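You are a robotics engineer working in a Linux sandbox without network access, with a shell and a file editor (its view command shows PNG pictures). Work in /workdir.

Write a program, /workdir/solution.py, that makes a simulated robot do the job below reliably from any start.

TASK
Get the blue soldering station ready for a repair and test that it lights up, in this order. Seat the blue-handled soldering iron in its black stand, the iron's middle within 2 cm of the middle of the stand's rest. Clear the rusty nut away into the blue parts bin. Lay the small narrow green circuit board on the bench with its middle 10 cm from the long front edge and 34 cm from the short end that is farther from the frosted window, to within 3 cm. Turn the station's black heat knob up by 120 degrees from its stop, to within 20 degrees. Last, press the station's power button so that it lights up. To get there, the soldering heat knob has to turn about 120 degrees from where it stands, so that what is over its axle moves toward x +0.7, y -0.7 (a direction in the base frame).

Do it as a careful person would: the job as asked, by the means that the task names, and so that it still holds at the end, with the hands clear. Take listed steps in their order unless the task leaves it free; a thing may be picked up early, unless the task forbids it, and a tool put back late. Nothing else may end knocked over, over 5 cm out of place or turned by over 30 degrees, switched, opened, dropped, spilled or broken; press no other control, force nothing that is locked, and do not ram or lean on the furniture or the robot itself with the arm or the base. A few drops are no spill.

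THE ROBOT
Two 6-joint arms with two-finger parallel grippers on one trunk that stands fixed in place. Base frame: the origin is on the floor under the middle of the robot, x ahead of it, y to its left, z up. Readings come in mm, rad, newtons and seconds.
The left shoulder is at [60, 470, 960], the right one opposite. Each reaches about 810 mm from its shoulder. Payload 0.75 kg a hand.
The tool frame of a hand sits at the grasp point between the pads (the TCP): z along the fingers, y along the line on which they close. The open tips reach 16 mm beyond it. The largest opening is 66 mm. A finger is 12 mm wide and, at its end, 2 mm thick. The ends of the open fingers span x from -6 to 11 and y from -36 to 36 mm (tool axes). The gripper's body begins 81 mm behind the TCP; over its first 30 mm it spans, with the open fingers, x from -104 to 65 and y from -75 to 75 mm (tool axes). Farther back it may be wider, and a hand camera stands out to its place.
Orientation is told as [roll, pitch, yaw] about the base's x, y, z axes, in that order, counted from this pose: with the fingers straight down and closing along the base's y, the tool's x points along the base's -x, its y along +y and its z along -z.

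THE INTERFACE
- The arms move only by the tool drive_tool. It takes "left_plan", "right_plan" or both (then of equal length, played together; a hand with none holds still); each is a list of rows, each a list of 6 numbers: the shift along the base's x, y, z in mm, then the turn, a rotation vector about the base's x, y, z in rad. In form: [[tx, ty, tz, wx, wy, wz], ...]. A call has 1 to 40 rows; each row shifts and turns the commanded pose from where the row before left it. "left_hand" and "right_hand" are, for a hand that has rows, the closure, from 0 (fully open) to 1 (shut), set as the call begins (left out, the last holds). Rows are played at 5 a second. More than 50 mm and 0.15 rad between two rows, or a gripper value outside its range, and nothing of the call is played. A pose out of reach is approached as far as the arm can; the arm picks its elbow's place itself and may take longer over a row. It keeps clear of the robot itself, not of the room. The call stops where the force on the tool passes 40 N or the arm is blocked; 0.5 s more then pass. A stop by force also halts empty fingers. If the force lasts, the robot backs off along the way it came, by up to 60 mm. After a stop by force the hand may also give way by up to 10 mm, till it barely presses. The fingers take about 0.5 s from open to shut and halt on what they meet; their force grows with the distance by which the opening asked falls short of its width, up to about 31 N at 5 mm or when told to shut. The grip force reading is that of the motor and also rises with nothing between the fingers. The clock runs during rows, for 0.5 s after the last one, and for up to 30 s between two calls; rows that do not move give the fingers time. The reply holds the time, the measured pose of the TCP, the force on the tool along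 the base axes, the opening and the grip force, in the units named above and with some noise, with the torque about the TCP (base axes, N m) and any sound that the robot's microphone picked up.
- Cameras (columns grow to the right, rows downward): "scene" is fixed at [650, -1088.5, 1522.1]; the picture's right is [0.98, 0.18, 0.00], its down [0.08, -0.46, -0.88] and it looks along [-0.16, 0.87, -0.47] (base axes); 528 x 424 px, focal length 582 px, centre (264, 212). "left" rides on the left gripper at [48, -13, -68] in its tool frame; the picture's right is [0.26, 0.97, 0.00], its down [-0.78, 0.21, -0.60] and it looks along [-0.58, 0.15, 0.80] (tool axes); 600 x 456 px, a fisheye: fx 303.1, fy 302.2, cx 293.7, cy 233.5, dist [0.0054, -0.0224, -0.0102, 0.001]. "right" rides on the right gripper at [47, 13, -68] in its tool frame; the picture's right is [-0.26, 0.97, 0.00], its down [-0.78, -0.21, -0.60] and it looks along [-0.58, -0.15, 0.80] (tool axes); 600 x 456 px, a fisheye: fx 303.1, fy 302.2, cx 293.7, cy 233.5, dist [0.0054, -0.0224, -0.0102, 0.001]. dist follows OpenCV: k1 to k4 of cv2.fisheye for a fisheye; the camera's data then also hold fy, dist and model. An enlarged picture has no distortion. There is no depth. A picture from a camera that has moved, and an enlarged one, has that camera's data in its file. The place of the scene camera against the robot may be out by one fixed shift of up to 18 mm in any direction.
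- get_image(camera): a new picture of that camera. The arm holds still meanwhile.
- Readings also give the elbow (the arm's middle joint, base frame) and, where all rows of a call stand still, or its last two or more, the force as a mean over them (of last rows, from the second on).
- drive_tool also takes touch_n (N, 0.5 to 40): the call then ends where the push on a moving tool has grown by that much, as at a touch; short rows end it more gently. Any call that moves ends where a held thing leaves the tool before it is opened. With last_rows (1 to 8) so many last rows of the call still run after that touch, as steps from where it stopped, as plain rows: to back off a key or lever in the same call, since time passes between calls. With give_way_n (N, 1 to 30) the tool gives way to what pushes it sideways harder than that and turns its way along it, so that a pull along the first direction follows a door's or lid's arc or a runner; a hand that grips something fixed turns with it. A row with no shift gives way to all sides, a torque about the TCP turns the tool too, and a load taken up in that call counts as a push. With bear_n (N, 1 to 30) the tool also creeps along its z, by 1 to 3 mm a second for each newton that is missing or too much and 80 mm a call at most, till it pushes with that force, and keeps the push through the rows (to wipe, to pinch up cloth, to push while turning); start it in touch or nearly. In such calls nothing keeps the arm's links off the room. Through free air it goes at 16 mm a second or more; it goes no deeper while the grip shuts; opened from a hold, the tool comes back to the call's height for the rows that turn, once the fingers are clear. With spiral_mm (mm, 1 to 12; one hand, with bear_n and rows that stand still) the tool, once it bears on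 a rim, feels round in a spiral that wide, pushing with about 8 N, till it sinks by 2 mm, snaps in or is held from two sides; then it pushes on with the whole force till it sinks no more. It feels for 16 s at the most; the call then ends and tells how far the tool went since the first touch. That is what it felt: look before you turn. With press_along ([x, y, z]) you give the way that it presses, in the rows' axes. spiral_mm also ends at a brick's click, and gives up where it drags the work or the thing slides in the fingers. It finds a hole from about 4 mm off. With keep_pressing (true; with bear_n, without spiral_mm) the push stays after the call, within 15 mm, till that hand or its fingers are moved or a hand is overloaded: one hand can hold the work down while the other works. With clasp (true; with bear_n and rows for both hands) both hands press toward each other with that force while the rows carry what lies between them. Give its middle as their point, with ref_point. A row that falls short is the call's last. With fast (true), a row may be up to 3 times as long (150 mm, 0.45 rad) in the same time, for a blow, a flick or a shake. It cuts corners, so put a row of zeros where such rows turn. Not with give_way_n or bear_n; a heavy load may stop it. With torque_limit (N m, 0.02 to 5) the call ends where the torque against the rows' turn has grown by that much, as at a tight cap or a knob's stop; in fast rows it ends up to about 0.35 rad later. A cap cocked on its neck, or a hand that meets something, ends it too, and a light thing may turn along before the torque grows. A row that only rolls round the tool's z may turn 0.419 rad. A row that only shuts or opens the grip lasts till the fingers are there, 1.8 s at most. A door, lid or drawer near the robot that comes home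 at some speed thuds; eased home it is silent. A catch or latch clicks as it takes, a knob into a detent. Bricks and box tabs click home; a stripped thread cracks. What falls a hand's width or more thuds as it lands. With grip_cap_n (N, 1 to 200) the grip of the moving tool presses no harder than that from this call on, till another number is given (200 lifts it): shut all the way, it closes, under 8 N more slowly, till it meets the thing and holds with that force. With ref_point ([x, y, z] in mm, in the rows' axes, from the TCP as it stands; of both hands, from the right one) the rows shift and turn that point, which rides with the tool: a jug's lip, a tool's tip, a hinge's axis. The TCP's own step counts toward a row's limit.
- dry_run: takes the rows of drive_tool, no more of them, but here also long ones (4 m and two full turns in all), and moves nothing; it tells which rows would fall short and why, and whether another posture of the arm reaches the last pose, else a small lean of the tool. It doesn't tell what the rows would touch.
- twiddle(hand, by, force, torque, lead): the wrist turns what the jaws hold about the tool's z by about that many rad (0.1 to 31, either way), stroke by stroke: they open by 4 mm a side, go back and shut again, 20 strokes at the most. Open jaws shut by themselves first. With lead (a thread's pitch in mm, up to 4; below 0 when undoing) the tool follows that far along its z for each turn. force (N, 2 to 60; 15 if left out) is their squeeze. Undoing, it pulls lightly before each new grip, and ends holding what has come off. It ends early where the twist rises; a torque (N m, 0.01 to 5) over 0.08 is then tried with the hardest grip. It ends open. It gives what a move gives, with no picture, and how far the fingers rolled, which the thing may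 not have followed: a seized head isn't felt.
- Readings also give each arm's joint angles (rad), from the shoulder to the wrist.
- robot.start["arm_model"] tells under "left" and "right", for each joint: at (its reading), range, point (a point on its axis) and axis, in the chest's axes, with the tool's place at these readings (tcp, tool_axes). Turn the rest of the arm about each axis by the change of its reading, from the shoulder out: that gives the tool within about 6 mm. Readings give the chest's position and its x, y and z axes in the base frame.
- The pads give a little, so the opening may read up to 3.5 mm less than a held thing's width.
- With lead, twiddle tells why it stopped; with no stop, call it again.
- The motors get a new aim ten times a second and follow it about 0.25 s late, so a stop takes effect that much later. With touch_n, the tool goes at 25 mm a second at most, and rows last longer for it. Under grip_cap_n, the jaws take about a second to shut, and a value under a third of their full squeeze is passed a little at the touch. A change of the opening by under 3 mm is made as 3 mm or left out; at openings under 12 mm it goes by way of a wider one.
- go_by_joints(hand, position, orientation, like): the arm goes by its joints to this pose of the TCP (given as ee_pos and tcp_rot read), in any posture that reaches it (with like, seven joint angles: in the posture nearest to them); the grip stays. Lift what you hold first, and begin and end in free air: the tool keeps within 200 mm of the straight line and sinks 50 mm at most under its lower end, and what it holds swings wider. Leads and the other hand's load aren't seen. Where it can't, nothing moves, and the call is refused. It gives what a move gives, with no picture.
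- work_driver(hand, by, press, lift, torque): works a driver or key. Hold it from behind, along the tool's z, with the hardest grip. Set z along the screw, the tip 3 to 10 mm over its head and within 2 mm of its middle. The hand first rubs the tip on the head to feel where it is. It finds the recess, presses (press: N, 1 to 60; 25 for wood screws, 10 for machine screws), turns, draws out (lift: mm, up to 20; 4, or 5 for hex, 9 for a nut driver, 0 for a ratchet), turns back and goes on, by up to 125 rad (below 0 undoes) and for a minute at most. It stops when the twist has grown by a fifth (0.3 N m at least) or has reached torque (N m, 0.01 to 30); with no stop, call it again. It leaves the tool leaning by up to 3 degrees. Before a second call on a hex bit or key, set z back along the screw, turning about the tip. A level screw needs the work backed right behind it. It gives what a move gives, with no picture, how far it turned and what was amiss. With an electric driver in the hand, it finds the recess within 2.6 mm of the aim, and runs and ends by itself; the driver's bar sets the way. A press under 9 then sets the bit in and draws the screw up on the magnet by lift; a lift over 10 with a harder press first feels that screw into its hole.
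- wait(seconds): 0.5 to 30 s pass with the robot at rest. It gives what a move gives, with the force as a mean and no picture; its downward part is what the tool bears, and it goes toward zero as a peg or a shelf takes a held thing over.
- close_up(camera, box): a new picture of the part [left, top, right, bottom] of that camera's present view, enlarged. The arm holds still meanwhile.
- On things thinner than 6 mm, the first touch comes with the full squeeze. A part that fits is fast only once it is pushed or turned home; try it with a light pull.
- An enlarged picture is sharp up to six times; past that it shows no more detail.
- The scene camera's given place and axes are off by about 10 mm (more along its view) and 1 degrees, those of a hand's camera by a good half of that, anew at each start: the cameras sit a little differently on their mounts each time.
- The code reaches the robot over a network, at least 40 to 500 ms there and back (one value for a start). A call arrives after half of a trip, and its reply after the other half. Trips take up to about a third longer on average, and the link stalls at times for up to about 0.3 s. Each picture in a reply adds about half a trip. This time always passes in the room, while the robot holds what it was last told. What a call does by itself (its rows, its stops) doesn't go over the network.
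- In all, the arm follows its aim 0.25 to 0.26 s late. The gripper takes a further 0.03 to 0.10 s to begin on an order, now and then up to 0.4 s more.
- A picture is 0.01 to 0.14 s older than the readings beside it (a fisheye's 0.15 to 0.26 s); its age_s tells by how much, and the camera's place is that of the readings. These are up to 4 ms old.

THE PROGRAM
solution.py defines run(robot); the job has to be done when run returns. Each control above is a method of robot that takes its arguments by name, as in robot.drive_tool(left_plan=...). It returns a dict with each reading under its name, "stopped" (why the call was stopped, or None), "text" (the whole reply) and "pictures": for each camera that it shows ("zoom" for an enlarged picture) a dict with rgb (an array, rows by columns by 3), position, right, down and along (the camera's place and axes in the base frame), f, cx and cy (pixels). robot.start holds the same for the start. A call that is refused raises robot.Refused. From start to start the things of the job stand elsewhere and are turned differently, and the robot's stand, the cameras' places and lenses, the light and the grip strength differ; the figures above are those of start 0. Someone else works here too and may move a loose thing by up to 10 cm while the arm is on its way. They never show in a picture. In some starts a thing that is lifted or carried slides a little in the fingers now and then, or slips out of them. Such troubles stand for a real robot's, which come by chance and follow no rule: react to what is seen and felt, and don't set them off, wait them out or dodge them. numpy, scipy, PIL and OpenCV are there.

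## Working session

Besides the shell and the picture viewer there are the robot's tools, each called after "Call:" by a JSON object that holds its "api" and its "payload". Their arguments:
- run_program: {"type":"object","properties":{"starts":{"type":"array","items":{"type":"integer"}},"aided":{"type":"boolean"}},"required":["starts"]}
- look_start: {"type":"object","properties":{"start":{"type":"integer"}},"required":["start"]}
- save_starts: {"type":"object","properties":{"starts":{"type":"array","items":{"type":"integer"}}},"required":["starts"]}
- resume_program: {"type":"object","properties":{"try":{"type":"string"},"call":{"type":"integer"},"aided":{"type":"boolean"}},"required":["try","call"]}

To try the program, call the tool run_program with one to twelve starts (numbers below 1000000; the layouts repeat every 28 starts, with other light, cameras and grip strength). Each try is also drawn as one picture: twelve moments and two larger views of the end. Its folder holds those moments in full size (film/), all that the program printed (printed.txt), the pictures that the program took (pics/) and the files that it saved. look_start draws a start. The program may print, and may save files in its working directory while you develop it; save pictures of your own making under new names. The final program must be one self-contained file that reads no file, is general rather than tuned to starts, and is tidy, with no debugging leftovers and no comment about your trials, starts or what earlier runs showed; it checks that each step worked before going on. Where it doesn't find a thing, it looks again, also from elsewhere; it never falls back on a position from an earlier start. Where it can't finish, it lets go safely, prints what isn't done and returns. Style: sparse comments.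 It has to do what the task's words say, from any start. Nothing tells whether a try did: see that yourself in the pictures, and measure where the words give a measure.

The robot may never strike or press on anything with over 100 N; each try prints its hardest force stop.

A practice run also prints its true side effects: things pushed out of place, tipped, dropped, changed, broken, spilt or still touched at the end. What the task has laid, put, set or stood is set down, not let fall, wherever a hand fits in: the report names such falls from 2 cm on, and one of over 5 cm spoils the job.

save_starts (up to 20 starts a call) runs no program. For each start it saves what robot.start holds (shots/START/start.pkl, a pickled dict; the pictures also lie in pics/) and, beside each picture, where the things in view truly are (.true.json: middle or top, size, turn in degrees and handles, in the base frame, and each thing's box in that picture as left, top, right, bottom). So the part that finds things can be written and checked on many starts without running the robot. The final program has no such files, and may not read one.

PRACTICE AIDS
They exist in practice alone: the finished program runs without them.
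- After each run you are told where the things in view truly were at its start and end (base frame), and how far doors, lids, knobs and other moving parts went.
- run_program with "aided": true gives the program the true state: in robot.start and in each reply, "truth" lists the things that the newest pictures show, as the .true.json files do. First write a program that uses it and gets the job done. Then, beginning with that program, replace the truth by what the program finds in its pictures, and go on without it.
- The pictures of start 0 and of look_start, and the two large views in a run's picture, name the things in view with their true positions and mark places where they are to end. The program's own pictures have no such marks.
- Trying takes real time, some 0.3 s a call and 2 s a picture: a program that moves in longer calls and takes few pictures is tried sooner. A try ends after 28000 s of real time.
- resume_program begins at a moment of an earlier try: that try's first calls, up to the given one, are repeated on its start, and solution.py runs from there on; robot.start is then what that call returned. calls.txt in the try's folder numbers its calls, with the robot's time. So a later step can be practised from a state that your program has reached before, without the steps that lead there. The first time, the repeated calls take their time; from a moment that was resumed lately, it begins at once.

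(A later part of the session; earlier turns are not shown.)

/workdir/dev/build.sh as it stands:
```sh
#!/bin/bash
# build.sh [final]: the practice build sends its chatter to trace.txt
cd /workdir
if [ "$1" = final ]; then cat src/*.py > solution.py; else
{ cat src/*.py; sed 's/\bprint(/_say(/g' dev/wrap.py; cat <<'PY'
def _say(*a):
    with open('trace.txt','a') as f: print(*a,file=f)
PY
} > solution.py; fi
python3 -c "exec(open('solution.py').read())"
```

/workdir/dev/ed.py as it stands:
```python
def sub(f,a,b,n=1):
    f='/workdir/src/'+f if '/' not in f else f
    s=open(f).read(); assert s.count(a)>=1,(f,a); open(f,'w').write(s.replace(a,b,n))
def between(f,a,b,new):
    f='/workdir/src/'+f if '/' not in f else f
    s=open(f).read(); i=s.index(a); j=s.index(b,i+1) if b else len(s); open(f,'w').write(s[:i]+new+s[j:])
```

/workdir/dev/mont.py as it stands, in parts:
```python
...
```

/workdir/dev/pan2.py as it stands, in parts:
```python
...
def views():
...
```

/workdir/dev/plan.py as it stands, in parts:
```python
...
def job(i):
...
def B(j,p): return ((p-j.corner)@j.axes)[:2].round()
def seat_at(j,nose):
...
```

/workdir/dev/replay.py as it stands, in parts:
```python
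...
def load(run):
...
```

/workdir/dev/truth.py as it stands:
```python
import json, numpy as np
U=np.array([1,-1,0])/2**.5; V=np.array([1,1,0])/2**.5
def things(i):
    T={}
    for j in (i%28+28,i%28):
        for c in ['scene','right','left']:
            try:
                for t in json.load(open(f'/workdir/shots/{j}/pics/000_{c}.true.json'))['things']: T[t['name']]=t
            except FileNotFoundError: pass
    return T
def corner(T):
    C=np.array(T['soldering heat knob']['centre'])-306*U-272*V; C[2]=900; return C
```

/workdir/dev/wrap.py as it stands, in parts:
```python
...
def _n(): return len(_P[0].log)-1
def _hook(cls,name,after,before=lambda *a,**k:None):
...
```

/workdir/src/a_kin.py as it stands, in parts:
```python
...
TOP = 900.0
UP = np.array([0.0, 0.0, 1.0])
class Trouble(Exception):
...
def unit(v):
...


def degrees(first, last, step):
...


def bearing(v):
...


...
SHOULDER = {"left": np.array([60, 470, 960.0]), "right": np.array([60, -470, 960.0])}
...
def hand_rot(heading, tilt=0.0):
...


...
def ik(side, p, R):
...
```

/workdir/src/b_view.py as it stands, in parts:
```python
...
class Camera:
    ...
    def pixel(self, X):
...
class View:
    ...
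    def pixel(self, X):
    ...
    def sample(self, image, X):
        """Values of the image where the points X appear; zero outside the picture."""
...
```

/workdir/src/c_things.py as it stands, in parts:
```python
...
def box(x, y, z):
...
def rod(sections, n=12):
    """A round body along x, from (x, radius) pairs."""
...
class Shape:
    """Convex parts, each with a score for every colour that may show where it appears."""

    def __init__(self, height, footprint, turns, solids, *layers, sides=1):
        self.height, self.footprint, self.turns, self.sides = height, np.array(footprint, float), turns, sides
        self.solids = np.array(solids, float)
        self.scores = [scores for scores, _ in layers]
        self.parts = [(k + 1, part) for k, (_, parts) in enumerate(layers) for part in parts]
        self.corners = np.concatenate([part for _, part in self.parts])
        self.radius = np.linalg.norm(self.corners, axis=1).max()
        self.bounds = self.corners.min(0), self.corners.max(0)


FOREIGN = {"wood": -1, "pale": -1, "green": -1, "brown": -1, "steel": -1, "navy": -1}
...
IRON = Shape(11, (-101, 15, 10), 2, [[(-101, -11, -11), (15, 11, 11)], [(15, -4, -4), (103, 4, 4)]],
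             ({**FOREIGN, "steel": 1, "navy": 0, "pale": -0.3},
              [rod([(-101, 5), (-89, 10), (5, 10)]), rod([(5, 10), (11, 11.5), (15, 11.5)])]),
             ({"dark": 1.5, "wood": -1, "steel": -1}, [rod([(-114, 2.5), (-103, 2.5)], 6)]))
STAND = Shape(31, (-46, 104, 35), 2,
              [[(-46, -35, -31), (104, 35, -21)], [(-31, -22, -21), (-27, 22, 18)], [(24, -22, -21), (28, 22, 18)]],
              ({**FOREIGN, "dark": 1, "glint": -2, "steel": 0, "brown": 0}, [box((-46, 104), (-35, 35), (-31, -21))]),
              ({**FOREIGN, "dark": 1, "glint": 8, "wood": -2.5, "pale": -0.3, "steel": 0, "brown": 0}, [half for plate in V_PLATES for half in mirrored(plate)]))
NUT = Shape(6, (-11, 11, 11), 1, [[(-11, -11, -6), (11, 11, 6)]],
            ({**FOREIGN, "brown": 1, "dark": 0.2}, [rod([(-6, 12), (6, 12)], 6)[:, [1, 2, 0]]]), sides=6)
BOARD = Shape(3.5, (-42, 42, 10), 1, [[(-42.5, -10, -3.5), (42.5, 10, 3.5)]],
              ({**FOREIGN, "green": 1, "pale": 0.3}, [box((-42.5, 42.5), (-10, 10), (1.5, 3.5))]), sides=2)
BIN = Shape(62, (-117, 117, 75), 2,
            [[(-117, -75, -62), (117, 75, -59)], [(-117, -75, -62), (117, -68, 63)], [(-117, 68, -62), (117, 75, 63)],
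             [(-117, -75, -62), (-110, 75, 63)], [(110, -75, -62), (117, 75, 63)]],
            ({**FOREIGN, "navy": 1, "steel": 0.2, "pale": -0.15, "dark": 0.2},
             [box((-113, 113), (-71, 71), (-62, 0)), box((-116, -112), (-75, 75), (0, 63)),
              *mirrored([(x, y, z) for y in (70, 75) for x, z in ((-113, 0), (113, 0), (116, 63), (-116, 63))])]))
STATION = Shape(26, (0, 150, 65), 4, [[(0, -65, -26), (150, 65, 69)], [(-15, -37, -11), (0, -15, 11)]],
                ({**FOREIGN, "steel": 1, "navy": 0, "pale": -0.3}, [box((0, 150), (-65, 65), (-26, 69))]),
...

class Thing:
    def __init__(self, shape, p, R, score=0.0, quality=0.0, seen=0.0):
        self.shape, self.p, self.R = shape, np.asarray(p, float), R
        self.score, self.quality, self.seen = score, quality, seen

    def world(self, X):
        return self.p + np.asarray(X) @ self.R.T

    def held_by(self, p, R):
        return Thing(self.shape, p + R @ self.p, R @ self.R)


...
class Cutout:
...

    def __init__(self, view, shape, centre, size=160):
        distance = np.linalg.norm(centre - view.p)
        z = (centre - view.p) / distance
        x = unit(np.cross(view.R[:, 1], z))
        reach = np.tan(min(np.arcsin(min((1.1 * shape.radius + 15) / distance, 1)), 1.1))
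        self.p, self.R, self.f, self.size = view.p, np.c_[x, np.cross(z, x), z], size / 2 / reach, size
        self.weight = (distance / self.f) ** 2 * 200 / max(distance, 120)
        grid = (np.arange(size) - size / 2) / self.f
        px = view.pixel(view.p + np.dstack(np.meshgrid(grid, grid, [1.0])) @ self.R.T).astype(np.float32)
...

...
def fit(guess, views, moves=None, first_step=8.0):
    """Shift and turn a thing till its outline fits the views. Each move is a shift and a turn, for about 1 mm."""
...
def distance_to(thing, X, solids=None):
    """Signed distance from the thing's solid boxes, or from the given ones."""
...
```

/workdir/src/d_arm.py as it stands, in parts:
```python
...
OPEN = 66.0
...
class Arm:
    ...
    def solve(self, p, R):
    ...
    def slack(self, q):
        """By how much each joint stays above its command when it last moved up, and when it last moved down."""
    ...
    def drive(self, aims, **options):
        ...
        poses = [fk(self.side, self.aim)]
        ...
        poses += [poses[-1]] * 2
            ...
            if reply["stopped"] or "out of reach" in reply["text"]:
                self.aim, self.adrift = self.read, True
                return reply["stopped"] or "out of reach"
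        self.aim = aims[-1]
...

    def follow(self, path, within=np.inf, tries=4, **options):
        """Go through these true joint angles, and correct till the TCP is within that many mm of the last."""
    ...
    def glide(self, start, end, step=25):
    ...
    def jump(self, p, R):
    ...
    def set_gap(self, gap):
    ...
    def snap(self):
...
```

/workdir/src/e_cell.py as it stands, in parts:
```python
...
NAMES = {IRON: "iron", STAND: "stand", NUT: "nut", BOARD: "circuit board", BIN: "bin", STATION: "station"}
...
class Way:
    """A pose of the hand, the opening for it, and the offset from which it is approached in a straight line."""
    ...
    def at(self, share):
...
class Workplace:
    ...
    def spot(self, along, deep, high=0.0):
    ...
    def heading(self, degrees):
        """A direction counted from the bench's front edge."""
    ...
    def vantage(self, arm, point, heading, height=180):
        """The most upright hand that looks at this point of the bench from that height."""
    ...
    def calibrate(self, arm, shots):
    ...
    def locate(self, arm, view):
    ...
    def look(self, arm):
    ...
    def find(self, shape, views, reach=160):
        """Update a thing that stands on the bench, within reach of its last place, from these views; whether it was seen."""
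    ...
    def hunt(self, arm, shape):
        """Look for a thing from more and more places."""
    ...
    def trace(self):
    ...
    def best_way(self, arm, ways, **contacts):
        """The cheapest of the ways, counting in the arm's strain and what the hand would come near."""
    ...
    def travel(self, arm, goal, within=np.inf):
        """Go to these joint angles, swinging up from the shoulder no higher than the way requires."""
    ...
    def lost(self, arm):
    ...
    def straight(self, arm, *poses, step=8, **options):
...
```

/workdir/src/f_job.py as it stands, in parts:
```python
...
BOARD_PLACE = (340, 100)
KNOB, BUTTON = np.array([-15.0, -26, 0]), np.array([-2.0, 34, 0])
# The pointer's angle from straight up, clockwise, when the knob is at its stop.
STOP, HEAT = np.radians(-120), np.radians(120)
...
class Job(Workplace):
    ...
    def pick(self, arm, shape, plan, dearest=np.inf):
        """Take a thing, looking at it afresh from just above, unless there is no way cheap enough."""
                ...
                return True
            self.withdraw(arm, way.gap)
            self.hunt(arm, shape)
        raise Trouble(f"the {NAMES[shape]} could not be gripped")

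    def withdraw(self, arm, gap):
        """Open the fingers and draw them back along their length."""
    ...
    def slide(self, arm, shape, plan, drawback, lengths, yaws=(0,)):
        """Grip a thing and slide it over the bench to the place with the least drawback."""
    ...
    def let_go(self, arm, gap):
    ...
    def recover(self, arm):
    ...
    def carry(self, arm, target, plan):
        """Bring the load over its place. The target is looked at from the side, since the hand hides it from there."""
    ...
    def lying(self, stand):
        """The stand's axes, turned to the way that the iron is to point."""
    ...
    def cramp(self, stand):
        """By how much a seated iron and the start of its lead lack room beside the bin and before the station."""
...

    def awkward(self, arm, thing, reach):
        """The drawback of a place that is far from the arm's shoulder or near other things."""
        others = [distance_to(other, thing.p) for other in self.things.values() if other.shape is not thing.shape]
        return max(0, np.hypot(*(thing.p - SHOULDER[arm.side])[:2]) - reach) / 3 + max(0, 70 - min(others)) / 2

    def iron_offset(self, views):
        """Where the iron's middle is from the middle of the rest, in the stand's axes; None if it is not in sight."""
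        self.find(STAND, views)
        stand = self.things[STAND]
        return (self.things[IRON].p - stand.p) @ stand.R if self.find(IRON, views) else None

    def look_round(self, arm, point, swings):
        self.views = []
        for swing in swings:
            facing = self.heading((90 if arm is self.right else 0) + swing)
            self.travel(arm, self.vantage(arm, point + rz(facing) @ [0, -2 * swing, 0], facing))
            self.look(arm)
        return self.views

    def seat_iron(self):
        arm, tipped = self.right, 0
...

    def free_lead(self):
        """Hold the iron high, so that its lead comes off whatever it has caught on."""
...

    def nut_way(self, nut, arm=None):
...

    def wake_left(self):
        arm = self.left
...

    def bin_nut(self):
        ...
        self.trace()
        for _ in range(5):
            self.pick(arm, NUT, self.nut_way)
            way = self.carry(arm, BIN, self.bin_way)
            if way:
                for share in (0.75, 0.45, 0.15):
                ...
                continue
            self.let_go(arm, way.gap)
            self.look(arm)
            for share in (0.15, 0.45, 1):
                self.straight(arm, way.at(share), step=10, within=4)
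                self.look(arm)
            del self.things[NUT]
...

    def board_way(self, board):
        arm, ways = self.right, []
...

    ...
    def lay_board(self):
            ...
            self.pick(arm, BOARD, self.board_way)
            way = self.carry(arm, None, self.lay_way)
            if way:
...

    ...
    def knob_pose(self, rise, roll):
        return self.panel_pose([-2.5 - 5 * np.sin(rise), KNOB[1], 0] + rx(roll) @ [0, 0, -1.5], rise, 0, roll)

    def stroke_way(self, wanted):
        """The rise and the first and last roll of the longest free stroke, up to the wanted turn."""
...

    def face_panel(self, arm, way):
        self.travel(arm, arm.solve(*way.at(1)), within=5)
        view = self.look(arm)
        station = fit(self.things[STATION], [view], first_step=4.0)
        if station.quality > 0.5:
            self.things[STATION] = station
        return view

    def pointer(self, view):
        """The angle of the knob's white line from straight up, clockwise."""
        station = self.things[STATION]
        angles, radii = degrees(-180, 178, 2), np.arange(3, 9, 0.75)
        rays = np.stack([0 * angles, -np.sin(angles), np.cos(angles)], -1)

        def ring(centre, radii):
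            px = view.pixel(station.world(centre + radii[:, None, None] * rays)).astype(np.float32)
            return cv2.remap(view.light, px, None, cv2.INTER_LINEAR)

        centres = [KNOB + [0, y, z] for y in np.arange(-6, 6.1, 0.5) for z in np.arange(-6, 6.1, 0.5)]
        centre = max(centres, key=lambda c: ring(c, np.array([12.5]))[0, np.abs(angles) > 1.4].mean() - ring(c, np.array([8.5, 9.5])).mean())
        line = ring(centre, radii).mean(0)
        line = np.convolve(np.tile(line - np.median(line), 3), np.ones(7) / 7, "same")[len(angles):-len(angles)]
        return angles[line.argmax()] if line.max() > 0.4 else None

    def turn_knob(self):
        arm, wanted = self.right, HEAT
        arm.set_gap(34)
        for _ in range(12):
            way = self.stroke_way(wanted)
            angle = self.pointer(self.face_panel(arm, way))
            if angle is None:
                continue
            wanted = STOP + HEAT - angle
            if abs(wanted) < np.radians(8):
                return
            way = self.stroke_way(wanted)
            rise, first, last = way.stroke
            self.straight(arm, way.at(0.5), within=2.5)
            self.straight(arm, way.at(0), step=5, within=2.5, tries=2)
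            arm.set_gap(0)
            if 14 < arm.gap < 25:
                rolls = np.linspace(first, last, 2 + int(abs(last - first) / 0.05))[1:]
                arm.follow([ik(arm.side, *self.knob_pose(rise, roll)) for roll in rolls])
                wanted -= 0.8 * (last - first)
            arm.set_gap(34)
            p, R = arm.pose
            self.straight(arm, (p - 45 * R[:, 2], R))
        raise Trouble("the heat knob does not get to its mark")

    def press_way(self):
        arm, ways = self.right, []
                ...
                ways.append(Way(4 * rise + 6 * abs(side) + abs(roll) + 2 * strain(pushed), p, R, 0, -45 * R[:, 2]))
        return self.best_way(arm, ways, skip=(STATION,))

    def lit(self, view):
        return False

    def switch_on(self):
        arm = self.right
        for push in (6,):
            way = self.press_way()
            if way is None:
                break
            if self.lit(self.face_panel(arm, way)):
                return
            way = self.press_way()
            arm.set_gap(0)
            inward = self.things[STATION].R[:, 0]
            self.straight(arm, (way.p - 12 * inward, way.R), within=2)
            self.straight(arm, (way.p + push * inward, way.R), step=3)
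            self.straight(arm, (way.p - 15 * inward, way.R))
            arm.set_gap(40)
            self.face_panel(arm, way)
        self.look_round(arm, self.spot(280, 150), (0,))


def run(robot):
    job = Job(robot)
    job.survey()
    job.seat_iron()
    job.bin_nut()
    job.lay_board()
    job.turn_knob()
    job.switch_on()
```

View /workdir/dev/a.png

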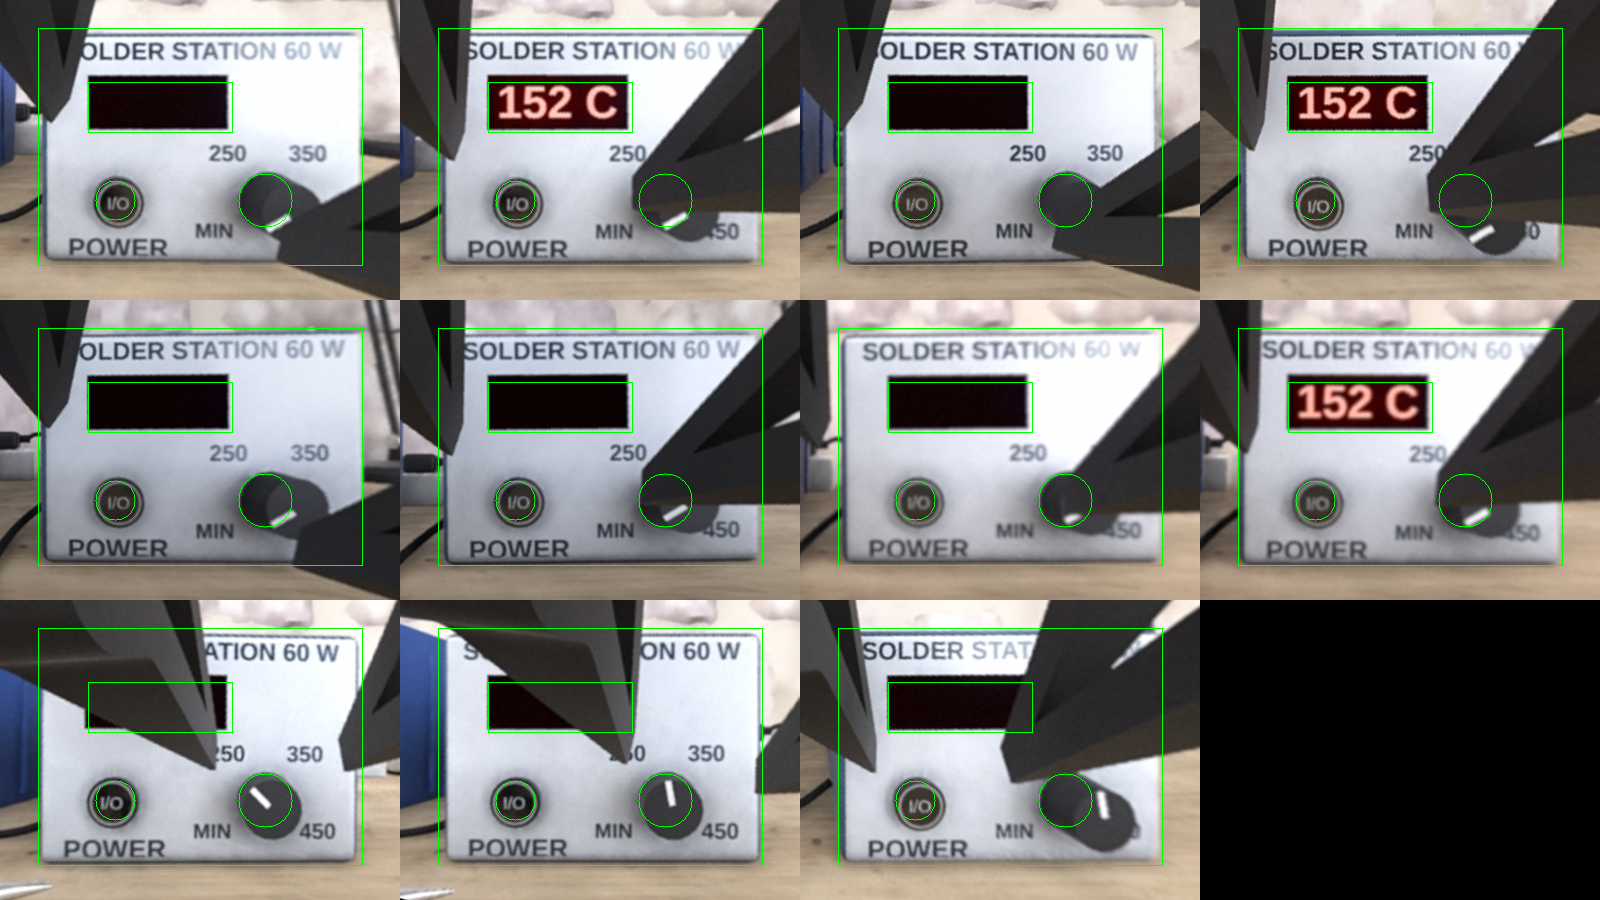

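```bash
cd /workdir
python3 - <<'E'
exec(open('dev/ed.py').read())
sub('c_things.py','def __init__(self, height, footprint, turns, solids, *layers, sides=1):\n        self.height, self.footprint, self.turns, self.sides = height, np.array(footprint, float), turns, sides',
'def __init__(self, height, footprint, turns, solids, *layers, sides=1, detail=160):\n        self.height, self.footprint, self.turns, self.sides, self.detail = height, np.array(footprint, float), turns, sides, detail')
between('c_things.py','STATION = Shape(','class Thing:','''DISPLAY = (-10.3, 44.7), (29, 49.6)
CONTROLS = [rod([(-15, 10.5), (0, 10.5)], 24) + [0, -26, 0], rod([(-3, 8.3), (0, 8.3)], 24) + [0, 34, 0], box((0, 0), *DISPLAY)]
STATION = Shape(26, (0, 150, 65), 4, [[(0, -65, -26), (150, 65, 69)], [(-15, -37, -11), (0, -15, 11)]],
                ({**FOREIGN, "steel": 1, "navy": 0, "pale": -0.3}, [box((0, 150), (-65, 65), (-26, 69))]),
                ({**FOREIGN, "pale": 1, "dark": -0.3, "steel": -0.3}, [box((0, 0), (-63, 63), (-24, 67))]),
                ({"dark": 2, "pale": -2, "wood": -2}, CONTROLS))
PANEL = Shape(26, STATION.footprint, 1, STATION.solids, ({"dark": 1, "brown": 1, "glint": 1, "pale": -1, "wood": -1}, CONTROLS), detail=480)


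''')
sub('c_things.py','''    def __init__(self, view, shape, centre, size=160):
        distance = np.linalg.norm(centre - view.p)''','''    def __init__(self, view, shape, centre):
        distance, size = np.linalg.norm(centre - view.p), shape.detail''')
sub('d_arm.py','self.aim, self.adrift = self.read, True\n                return','self.aim, self.adrift = self.read - 0.7 * self.slack(self.read).mean(0), True\n                return')
sub('f_job.py','np.array([-2.0, 34, 0])','np.array([-4.8, 34, 0])')
between('f_job.py','    def face_panel(self','    def turn_knob(self','''    def face_panel(self, arm, way):
        """Go to the start of the way and measure the panel from there. Returns the view, or None if the panel does not fit it."""
        self.travel(arm, arm.solve(*way.at(1)), within=5)
        view, station = self.look(arm), self.things[STATION]
        moves = [[*axis, 0, 0, 0] for axis in station.R.T] + [[0, 0, 0, 0, 0, 0.01]]
        panel = fit(Thing(PANEL, station.p, station.R), [view], moves, 4.0)
        if panel.quality > 0.5 and abs(panel.p[2] - TOP - PANEL.height) < 6:
            self.things[STATION] = Thing(STATION, panel.p, panel.R)
            return view
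        self.find(STATION, self.look_round(arm, station.world([-70, 0, 0]), (-20, 10)))
        return None

    def pointer(self, view):
        """The angle of the knob's white line from straight up, clockwise; None if it does not show."""
        angles, radii = degrees(-180, 179, 1), np.arange(3, 9, 0.75)
        rays = np.stack([0 * angles, -np.sin(angles), np.cos(angles)], -1)
        px = view.pixel(self.things[STATION].world(KNOB + radii[:, None, None] * rays)).astype(np.float32)
        line = cv2.remap(view.light, px, None, cv2.INTER_LINEAR).mean(0)
        line = np.convolve(np.tile(line - np.median(line), 3), np.ones(21) / 21, "same")[len(angles):-len(angles)]
        return angles[line.argmax()] if line.max() > 0.4 else None

''')
between('f_job.py','    def lit(self','def run(robot)','''    def lit(self, view):
        """Whether red digits glow in the display."""
        X = self.things[STATION].world(box([0], *(np.linspace(low + 3, high - 3, 40) for low, high in DISPLAY)))
        glowing = view.sample((view.red > 0.1) & (view.light > -1) & view.seen, X)
        return glowing.sum() > 0.1 * view.sample(view.seen, X).sum() + 10

    def switch_on(self):
        arm = self.right
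        for _ in range(8):
            arm.set_gap(50)
            view = self.face_panel(arm, self.press_way())
            if view is None:
                continue
            if self.lit(view):
                return
            way, inward = self.press_way(), self.things[STATION].R[:, 0]
            arm.set_gap(0)
            self.straight(arm, (way.p - 10 * inward, way.R), within=2)
            clicks = arm.clicks
            # The station slides easily, so the push creeps on only till the button clicks.
            for push in np.arange(-5, 6, 1.5):
                self.straight(arm, (way.p + push * inward, way.R), step=2, within=3.5 if push < -2 else np.inf, tries=2)
                if arm.clicks > clicks:
                    break
            self.straight(arm, (way.p - 15 * inward, way.R))
        raise Trouble("the station does not light up")


''')
sub('f_job.py','''        return self.best_way(arm, ways, skip=(STATION,))

    def lit''','''        way = self.best_way(arm, ways, skip=(STATION,))
        if way is None:
            raise Trouble("the power button cannot be reached")
        return way

    def lit''')
E
cat > dev/pan4.py <<'E'
exec(open('/workdir/dev/pan2.py').read().split("if __name__")[0])
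class J: pass
for d,v,t in views():
    j=J(); moves = [[*axis, 0, 0, 0] for axis in t.R.T] + [[0, 0, 0, 0, 0, 0.01]]
    f=fit(Thing(PANEL,t.p,t.R),[v],moves,4.0); j.things={STATION:f}
    X = f.world(box([0], *(np.linspace(low + 3, high - 3, 40) for low, high in DISPLAY)))
    g = v.sample((v.red > 0.1) & (v.light > -1) & v.seen, X)
    a=Job.pointer(j,v)
    print(d['run'],d['call'],(f.world(BUTTON)-t.world(BUTTON))@t.R,'q %.2f'%f.quality,'ptr',a and round(np.degrees(a)),[k['now']-120 for k in d['truth'] if 'knob' in k['name']],'lit',Job.lit(j,v),g.sum(),v.sample(v.seen,X).sum())
E
python3 dev/pan4.py
```

```text
016_start0 13 [-3.5  1.1  0.5] q 0.92 ptr -126 [-120.0] lit False 0 1600
016_start0 35 [-5.7  2.   0.5] q 0.71 ptr -128 [-120.0] lit True 697 1600
016_start3 13 [-4.9  0.7  0.5] q 0.92 ptr None [-120.0] lit False 0 1600
016_start3 32 [-6.8  2.   0.5] q 0.73 ptr -125 [-120.0] lit True 640 1600
016_start8 13 [-1.5  1.4  0.5] q 0.85 ptr -126 [-120.0] lit False 0 1600
016_start8 39 [ 7.4 -0.2  0.5] q 0.86 ptr -126 [-120.0] lit False 0 1600
016_start18 13 [ 6.6 -0.7  0. ] q 0.85 ptr -134 [-120.0] lit False 0 1600
016_start18 32 [ 6.2 -0.8  0. ] q 0.61 ptr -135 [-120.0] lit True 856 1600
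014_start0 102 [-3.9 -1.4  0.5] q 0.85 ptr -41 [-45.099999999999994] lit False 0 14
014_start0 110 [-4.2 -0.9  0.5] q 0.89 ptr -6 [-10.400000000000006] lit False 0 470
014_start0 112 [-6.   2.3  0. ] q 0.92 ptr -1 [-10.400000000000006] lit False 0 1453
```

```bash
cd /workdir; cat > dev/pan4.py <<'E'
exec(open('/workdir/dev/pan2.py').read().split("if __name__")[0])
class J: pass
for d,v,t in views():
    j=J(); moves = [[*axis, 0, 0, 0] for axis in t.R.T] + [[0, 0, 0, 0, 0, 0.01]]
    f=fit(Thing(PANEL,t.p,t.R),[v],moves,4.0); j.things={STATION:f}; out=[]
    for x in (-15,-16,-17,-18):
        KNOB[0]=x; a=Job.pointer(j,v); out.append(a and round(np.degrees(a)-[k['now']-120 for k in d['truth'] if 'knob' in k['name']][0]))
    print(d['run'],d['call'],out)
E
python3 dev/pan4.py
```

```text
016_start0 13 [-6, 0, 6, 12]
016_start0 35 [-8, -3, 2, 7]
016_start3 13 [None, None, None, None]
016_start3 32 [-5, 4, 13, 22]
016_start8 13 [-6, -1, 5, 10]
016_start8 39 [-6, -2, 2, 6]
016_start18 13 [-14, -11, -7, -4]
016_start18 32 [-15, -10, -6, -2]
014_start0 102 [4, 4, 5, 5]
014_start0 110 [4, 3, 1, 0]
014_start0 112 [9, 0, -8, -15]
```

```bash
cd /workdir; cat > dev/p3.py <<'E'
exec(open('/workdir/dev/plan.py').read())
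for i in range(28):
    j=job(i); S=j.things[STAND]; j.nose=j.axes@[1,-.8,0]; T=seat_at(j,j.nose); out=f'{i:2d} stand {B(j,S.p)} nose {np.degrees(bearing(T.R[:,0]))+45:4.0f} {"short" if T.R[:,0]@S.R[:,0]<0 else "long "} tail {B(j,T.world([-101,0,0]))}'
    for sh in (NUT,BOARD):
        t=j.things[sh]; d=lambda a,b:distance_to(t,T.world(np.c_[np.linspace(a,b,20),np.zeros((20,2))])*[1,1,0]+[0,0,t.p[2]]).min()
        out+=f' | {NAMES[sh][-5:]} {B(j,t.p)} iron {d(-101,103):3.0f} lead {d(-180,-101):3.0f} stand {distance_to(S,t.world(t.shape.corners)).min():3.0f}'
    print(out)
E
python3 dev/p3.py
```

```text
 0 stand [162. 145.] nose   28 long  tail [ 83. 103.] | nut [ 54. 161.] iron  51 lead  51 stand  40 | board [ 17. 136.] iron  56 lead  18 stand  82
 1 stand [169.  32.] nose  -53 short tail [115. 103.] | nut [ 30. 174.] iron  95 lead  25 stand  83 | board [16. 67.] iron  89 lead  67 stand  55
 2 stand [129.  42.] nose  -89 short tail [127. 132.] | nut [ 80. 194.] iron  62 lead  34 stand  38 | board [65. 28.] iron  53 lead  80 stand  18
 3 stand [188.  42.] nose  -18 short tail [103.  70.] | nut [ 31. 154.] iron  96 lead  47 stand  72 | board [51. 34.] iron  41 lead   6 stand  27
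 4 stand [224.  73.] nose  -76 short tail [202. 159.] | nut [ 88. 152.] iron 102 lead  98 stand  66 | board [85. 74.] iron 114 lead 115 stand  79
 5 stand [136. 101.] nose -100 short tail [152. 189.] | nut [ 78. 237.] iron  73 lead  65 stand  38 | board [69. 59.] iron  42 lead 114 stand  21
 6 stand [130.  44.] nose  -91 short tail [131. 133.] | nut [ 34. 146.] iron  83 lead  82 stand  51 | board [101. 204.] iron  35 lead  21 stand  14
 7 stand [148.  35.] nose    9 short tail [60. 21.] | nut [ 69. 175.] iron 135 lead 139 stand 104 | board [ 12. 116.] iron  65 lead  58 stand  27
 8 stand [150.  93.] nose  -72 long  tail [122. 178.] | nut [ 19. 225.] iron 101 lead  69 stand 118 | board [ 39. 109.] iron  78 lead  78 stand  59
 9 stand [194.  35.] nose  -74 short tail [169. 121.] | nut [102. 133.] iron  54 lead  50 stand  21 | board [25. 95.] iron 134 lead 124 stand  97
10 stand [172. 143.] nose -103 long  tail [192. 230.] | nut [ 49. 165.] iron 110 lead 146 stand  78 | board [ 13. 141.] iron 135 lead 176 stand 100
11 stand [161. 185.] nose  -93 long  tail [166. 274.] | nut [ 31. 152.] iron 113 lead 169 stand  81 | board [76. 42.] iron  69 lead 206 stand  34
12 stand [213. 114.] nose  -84 short tail [204. 203.] | nut [ 44. 133.] iron 153 lead 160 stand 120 | board [28. 62.] iron 175 lead 193 stand 140
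13 stand [194. 160.] nose  -34 short tail [120. 210.] | nut [10. 42.] iron 186 lead 186 stand 154 | board [ 56. 148.] iron  57 lead  46 stand  22
14 stand [170.  98.] nose -105 short tail [193. 184.] | nut [ 91. 148.] iron  78 lead  93 stand  42 | board [ 21. 121.] iron 130 lead 164 stand  95
15 stand [143. 104.] nose    3 long  tail [54. 99.] | nut [ 90. 168.] iron  53 lead  62 stand  21 | board [ 54. 134.] iron  -4 lead  -4 stand  34
16 stand [162.  83.] nose  -86 long  tail [156. 172.] | nut [146. 180.] iron  -0 lead  -3 stand  40 | board [ 91. 131.] iron  55 lead  55 stand  26
17 stand [183. 190.] nose -123 long  tail [232. 265.] | nut [ 27. 228.] iron 136 lead 194 stand 104 | board [63. 95.] iron  48 lead 204 stand  29
18 stand [115. 114.] nose  -87 short tail [110. 203.] | nut [ 13. 181.] iron  87 lead  89 stand  52 | board [23. 49.] iron  83 lead 136 stand  48
19 stand [138. 179.] nose   29 long  tail [ 60. 136.] | nut [ 23. 155.] iron  27 lead  20 stand  55 | board [46. 49.] iron  45 lead  28 stand  69
20 stand [124. 195.] nose  -90 long  tail [124. 284.] | nut [ 52. 235.] iron  57 lead  76 stand  25 | board [24. 59.] iron  90 lead 204 stand  55
21 stand [187. 172.] nose -113 long  tail [222. 254.] | nut [ 51. 165.] iron 108 lead 181 stand  76 | board [79. 62.] iron  54 lead 200 stand  29
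22 stand [172. 121.] nose   49 short tail [114.  54.] | nut [ 46. 161.] iron 108 lead 114 stand  75 | board [45. 41.] iron  59 lead   8 stand  29
23 stand [194.  70.] nose   15 short tail [107.  47.] | nut [101. 157.] iron  95 lead  96 stand  61 | board [136. 184.] iron  81 lead  96 stand  46
24 stand [136.  22.] nose    9 long  tail [47.  8.] | nut [101. 177.] iron 143 lead 165 stand 112 | board [20. 63.] iron  21 lead  14 stand  58
25 stand [172.  77.] nose  -96 short tail [181. 166.] | nut [ 67. 208.] iron 106 lead 104 stand  74 | board [  9. 169.] iron 157 lead 162 stand 122
26 stand [165.  99.] nose  -90 short tail [165. 189.] | nut [ 81. 194.] iron  71 lead  70 stand  37 | board [ 83. 110.] iron  71 lead  80 stand  36
27 stand [124. 104.] nose  -72 long  tail [ 97. 189.] | nut [ 95. 236.] iron  31 lead  -1 stand  76 | board [35. 83.] iron  69 lead  82 stand  34
```

```bash
cd /workdir; python3 - <<'E'
exec(open('dev/ed.py').read())
sub('c_things.py','rod([(-15, 10.5), (0, 10.5)], 24)','rod([(-15.5, 10.5), (0, 10.5)], 24)')
sub('f_job.py','KNOB, BUTTON = np.array([-15.0, -26, 0])','KNOB, BUTTON = np.array([-16.4, -26, 0])')
sub('f_job.py','[-2.5 - 5 * np.sin(rise), KNOB[1], 0]','[-3.5 - 5 * np.sin(rise), KNOB[1], 0]')
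between('f_job.py','    def awkward(self','    def iron_offset(','''    def awkward(self, arm, thing, reach):
        """The drawback of a place that is far from the arm's shoulder, near other things or near the board's place."""
        room = [distance_to(other, thing.p) for other in self.things.values() if other.shape is not thing.shape]
        room.append(np.linalg.norm(thing.p - self.spot(*BOARD_PLACE)) - 40)
        return max(0, np.hypot(*(thing.p - SHOULDER[arm.side])[:2]) - reach) / 3 + max(0, 70 - min(room)) / 2

    def from_tail(self, thing):
        """How far a thing lies from under the seated iron's tail and the start of its lead."""
        stand = self.things[STAND]
        X = stand.p + np.outer(np.linspace(-150, -40, 12), self.lying(stand)[:, 0])
        return distance_to(thing, X * [1, 1, 0] + thing.p[2] * UP).min()

    def move_aside(self, shape):
        """Slide the nut or the board to where the hand that is to take it gets at it freely."""
        taker, plan = (self.left, lambda nut: self.nut_way(nut, self.right)) if shape is NUT else (self.right, self.board_way)
        self.slide(self.right, shape, plan, lambda thing: self.awkward(taker, thing, 600) + max(0, 70 - self.from_tail(thing)), (30, 55, 80, 105))

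''')
between('f_job.py','    def seat_iron(self','    def free_lead(','''    def seated(self, strictly):
        """Whether the iron is seen in the stand; strictly, with room to spare and with its shaft down in the front V."""
        self.right.set_gap(OPEN)
        offset = self.iron_offset(self.look_round(self.right, self.things[STAND].p, (-25, 25)))
        if offset is None:
            self.hunt(self.right, IRON)
        self.trace()
        if offset is None or np.linalg.norm(offset) > 18.5:
            return False
        return not strictly or np.linalg.norm(offset) < 17.5 and self.things[IRON].R[2, 0] < 0.08

    def make_room(self):
        arm = self.right
        if STAND not in self.things:
            self.hunt(arm, STAND)
        # Pointing away from the station and the way it lies, the iron bends its lead least.
        self.nose = self.axes @ [1, -0.8, 0]
        self.nose = self.lying(self.things[STAND])[:, 0]
        if self.cramp(self.things[STAND]) > 27:
            self.slide(arm, STAND, self.stand_way, self.cramp, (16, 26, 36), degrees(-18, 18, 6))
        for shape in (NUT, BOARD):
            if shape in self.things and self.from_tail(self.things[shape]) < 20:
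                self.move_aside(shape)

    def seat_iron(self):
        arm, tipped = self.right, 0
        for attempt in range(8):
            if not self.pick(arm, IRON, self.iron_way, np.inf if attempt > 1 or tipped else 40):
                self.slide(arm, IRON, self.drag_way, lambda iron: self.awkward(arm, iron, 600), (40, 70, 100))
                continue
            self.lead = None
            if tipped:
                self.free_lead()
            way = self.carry(arm, STAND, self.seat_way)
            if way:
                self.straight(arm, way.at(0.45), within=2.5)
                self.straight(arm, way.at(-0.04), step=4, within=3, tries=2)
                # With its flange against the front V, the iron's weight is well ahead of the rear one.
                forward = unit(way.R @ arm.load.R[:, 0] * [1, 1, 0])
                self.straight(arm, (way.at(-0.04)[0] + 11 * forward, way.R), step=2)
            if self.lost(arm):
                self.recover(arm)
                continue
            self.withdraw(arm, way.gap)
            if self.seated(strictly=tipped < 3):
                return
            tipped += 1
        raise Trouble("the iron does not stay in its stand")

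    def keep_iron(self):
        if not self.seated(strictly=False):
            self.seat_iron()

''')
between('f_job.py','    def wake_left(self','    def board_way(','''    def park(self, arm):
        """Take the hand up and out of the other's way."""
        self.travel(arm, arm.solve(SHOULDER[arm.side] * [1, 0.9, 1] + [290, 0, 185], hand_rot(0)))

    def wake_left(self):
        arm = self.left
        arm.jump(np.array([350, 250, 1170.0]), hand_rot(-np.pi / 4))
        shots = [arm.snap()]
        for place, swing, high in (((30, 230), 0, 205), ((70, 110), 15, 180)):
            arm.follow(arm.glide(arm.q, self.vantage(arm, self.spot(*place), self.heading(swing), high)))
            shots.append(arm.snap())
        self.calibrate(arm, shots)
        for shot in shots[:0:-1]:
            view = arm.view(shot)
            if not self.locate(arm, view):
                raise Trouble("the left camera does not know the bench")
            self.views.append(view)

    def shows_nut(self, view, place):
        """Whether something small that is not blue lies on the bin's floor at this place."""
        X = place + box(np.arange(-30, 31), np.arange(-30, 31), [0])
        blueness = view.sample(view.blue - view.red, X)[view.sample(view.seen, X)]
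        return len(blueness) > 1500 and np.median(blueness) > 0.5 and np.sum(blueness < 0.55 * np.median(blueness)) > 100

    def bin_nut(self):
        arm = self.left
        self.park(self.right)
        self.wake_left()
        if not self.find(BIN, self.views):
            self.hunt(arm, BIN)
        for shape in (BOARD, NUT):
            self.find(shape, self.views)
        self.trace()
        for attempt in range(6):
            if not self.pick(arm, NUT, self.nut_way, 35 if attempt < 2 else np.inf):
                self.park(arm)
                self.move_aside(NUT)
                self.park(self.right)
                continue
            way = self.carry(arm, BIN, self.bin_way)
            if way:
                for share in (0.75, 0.45, 0.15):
                    self.straight(arm, way.at(share), step=10, within=3)
                self.straight(arm, way.at(0), step=5, within=3, tries=2)
            if self.lost(arm) and not way:
                self.recover(arm)
                continue
            self.let_go(arm, way.gap)
            binned = False
            for share in (0.15, 0.45, 0.75, 1):
                self.straight(arm, way.at(share), step=10, within=4)
                binned = binned or self.shows_nut(arm.view(arm.snap()), self.things[NUT].p)
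            if binned:
                del self.things[NUT]
                self.park(arm)
                return
            self.hunt(arm, NUT)
        raise Trouble("the nut does not get into the bin")

''')
between('f_job.py','''        for _ in range(5):
            self.pick(arm, BOARD''','''            way = self.carry(arm, None''','''        for _ in range(5):
            if not self.pick(arm, BOARD, self.board_way):
                break
''')
sub('f_job.py','''            self.let_go(arm, way.gap)
            p, R = arm.pose
            self.straight(arm, (p - 45 * R[:, 2], R))
            arm.set_gap(OPEN)
''','''            self.withdraw(arm, way.gap)
            arm.set_gap(OPEN)
''')
between('f_job.py','    def turn_knob(self','    def press_way(','''    def turn_knob(self):
        arm, wanted = self.right, HEAT
        arm.set_gap(34)
        for _ in range(14):
            view = self.face_panel(arm, self.stroke_way(wanted))
            angle = self.pointer(view) if view else None
            if angle is None:
                continue
            wanted = STOP + HEAT - angle
            if abs(wanted) < np.radians(8):
                return
            way = self.stroke_way(wanted)
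            rise, first, last = way.stroke
            self.straight(arm, way.at(0.5), within=2.5)
            self.straight(arm, way.at(0), step=5, within=2.5, tries=2)
            arm.set_gap(0)
            if 14 < arm.gap < 25:
                rolls = np.linspace(first, last, 2 + int(abs(last - first) / 0.05))[1:]
                arm.follow([ik(arm.side, *self.knob_pose(rise, roll)) for roll in rolls])
                wanted -= 0.8 * (last - first)
            self.withdraw(arm, 34)
        raise Trouble("the heat knob does not get to its mark")

''')
between('f_job.py','def run(robot)',None,'''def run(robot):
    job = Job(robot)
    steps = [("iron in its stand", [job.survey, job.make_room, job.seat_iron]),
             ("nut in the bin", [job.bin_nut, job.keep_iron]),
             ("circuit board in its place", [job.lay_board, job.keep_iron]),
             ("heat knob turned up", [job.turn_knob, job.keep_iron]),
             ("station switched on", [job.switch_on, job.keep_iron])]
    try:
        while steps:
            for action in steps[0][1]:
                action()
            steps.pop(0)
    except (Trouble, robot.Refused) as trouble:
        print(f"Stopped: {trouble}. Not done: {', '.join(name for name, _ in steps)}.")
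    for arm in (job.left, job.right):
        try:
            job.clear_off(arm)
        except (Trouble, robot.Refused) as trouble:
            print(f"The {arm.side} hand is not clear: {trouble}.")
''')
sub('f_job.py','''        raise Trouble("the station does not light up")
''','''        raise Trouble("the station does not light up")

    def clear_off(self, arm):
        """Set down whatever the hand still holds, on a free spot, and take the hand away."""
        if arm.load is not None:
            p, R = arm.pose
            low = p - (arm.load.held_by(p, R).world(arm.load.shape.corners)[:, 2].min() - TOP) * UP
            places = [self.spot(along, deep, low[2] - TOP) for along in range(60, 400, 30) for deep in range(40, 220, 30)]
            way = self.best_way(arm, [Way(np.linalg.norm(place - low) / 50, place, R, 36, 60 * UP) for place in places])
            if way:
                self.travel(arm, arm.solve(*way.at(1)))
            self.straight(arm, way.at(0) if way else (low, R), step=5, touch_n=8)
            self.withdraw(arm, arm.gap + 18)
        if self.corner is not None:
            self.park(arm)
''')
E
cat >> dev/wrap.py <<'E'
_hook(Job,'shows_nut',lambda r,b,s,*a:print(_n(),'shows_nut',r))
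for _name in ('make_room','seat_iron','bin_nut','lay_board','turn_knob','switch_on','keep_iron','slide','hunt','recover','free_lead'):
    _hook(Job if hasattr(Job,_name) else Workplace,_name,lambda *a,**k:None,lambda *a,_name=_name,**k:print(_n(),'#####',_name,*[NAMES[x] for x in a if isinstance(x,Shape)]))
E
dev/build.sh
```

```text
(no output)
```

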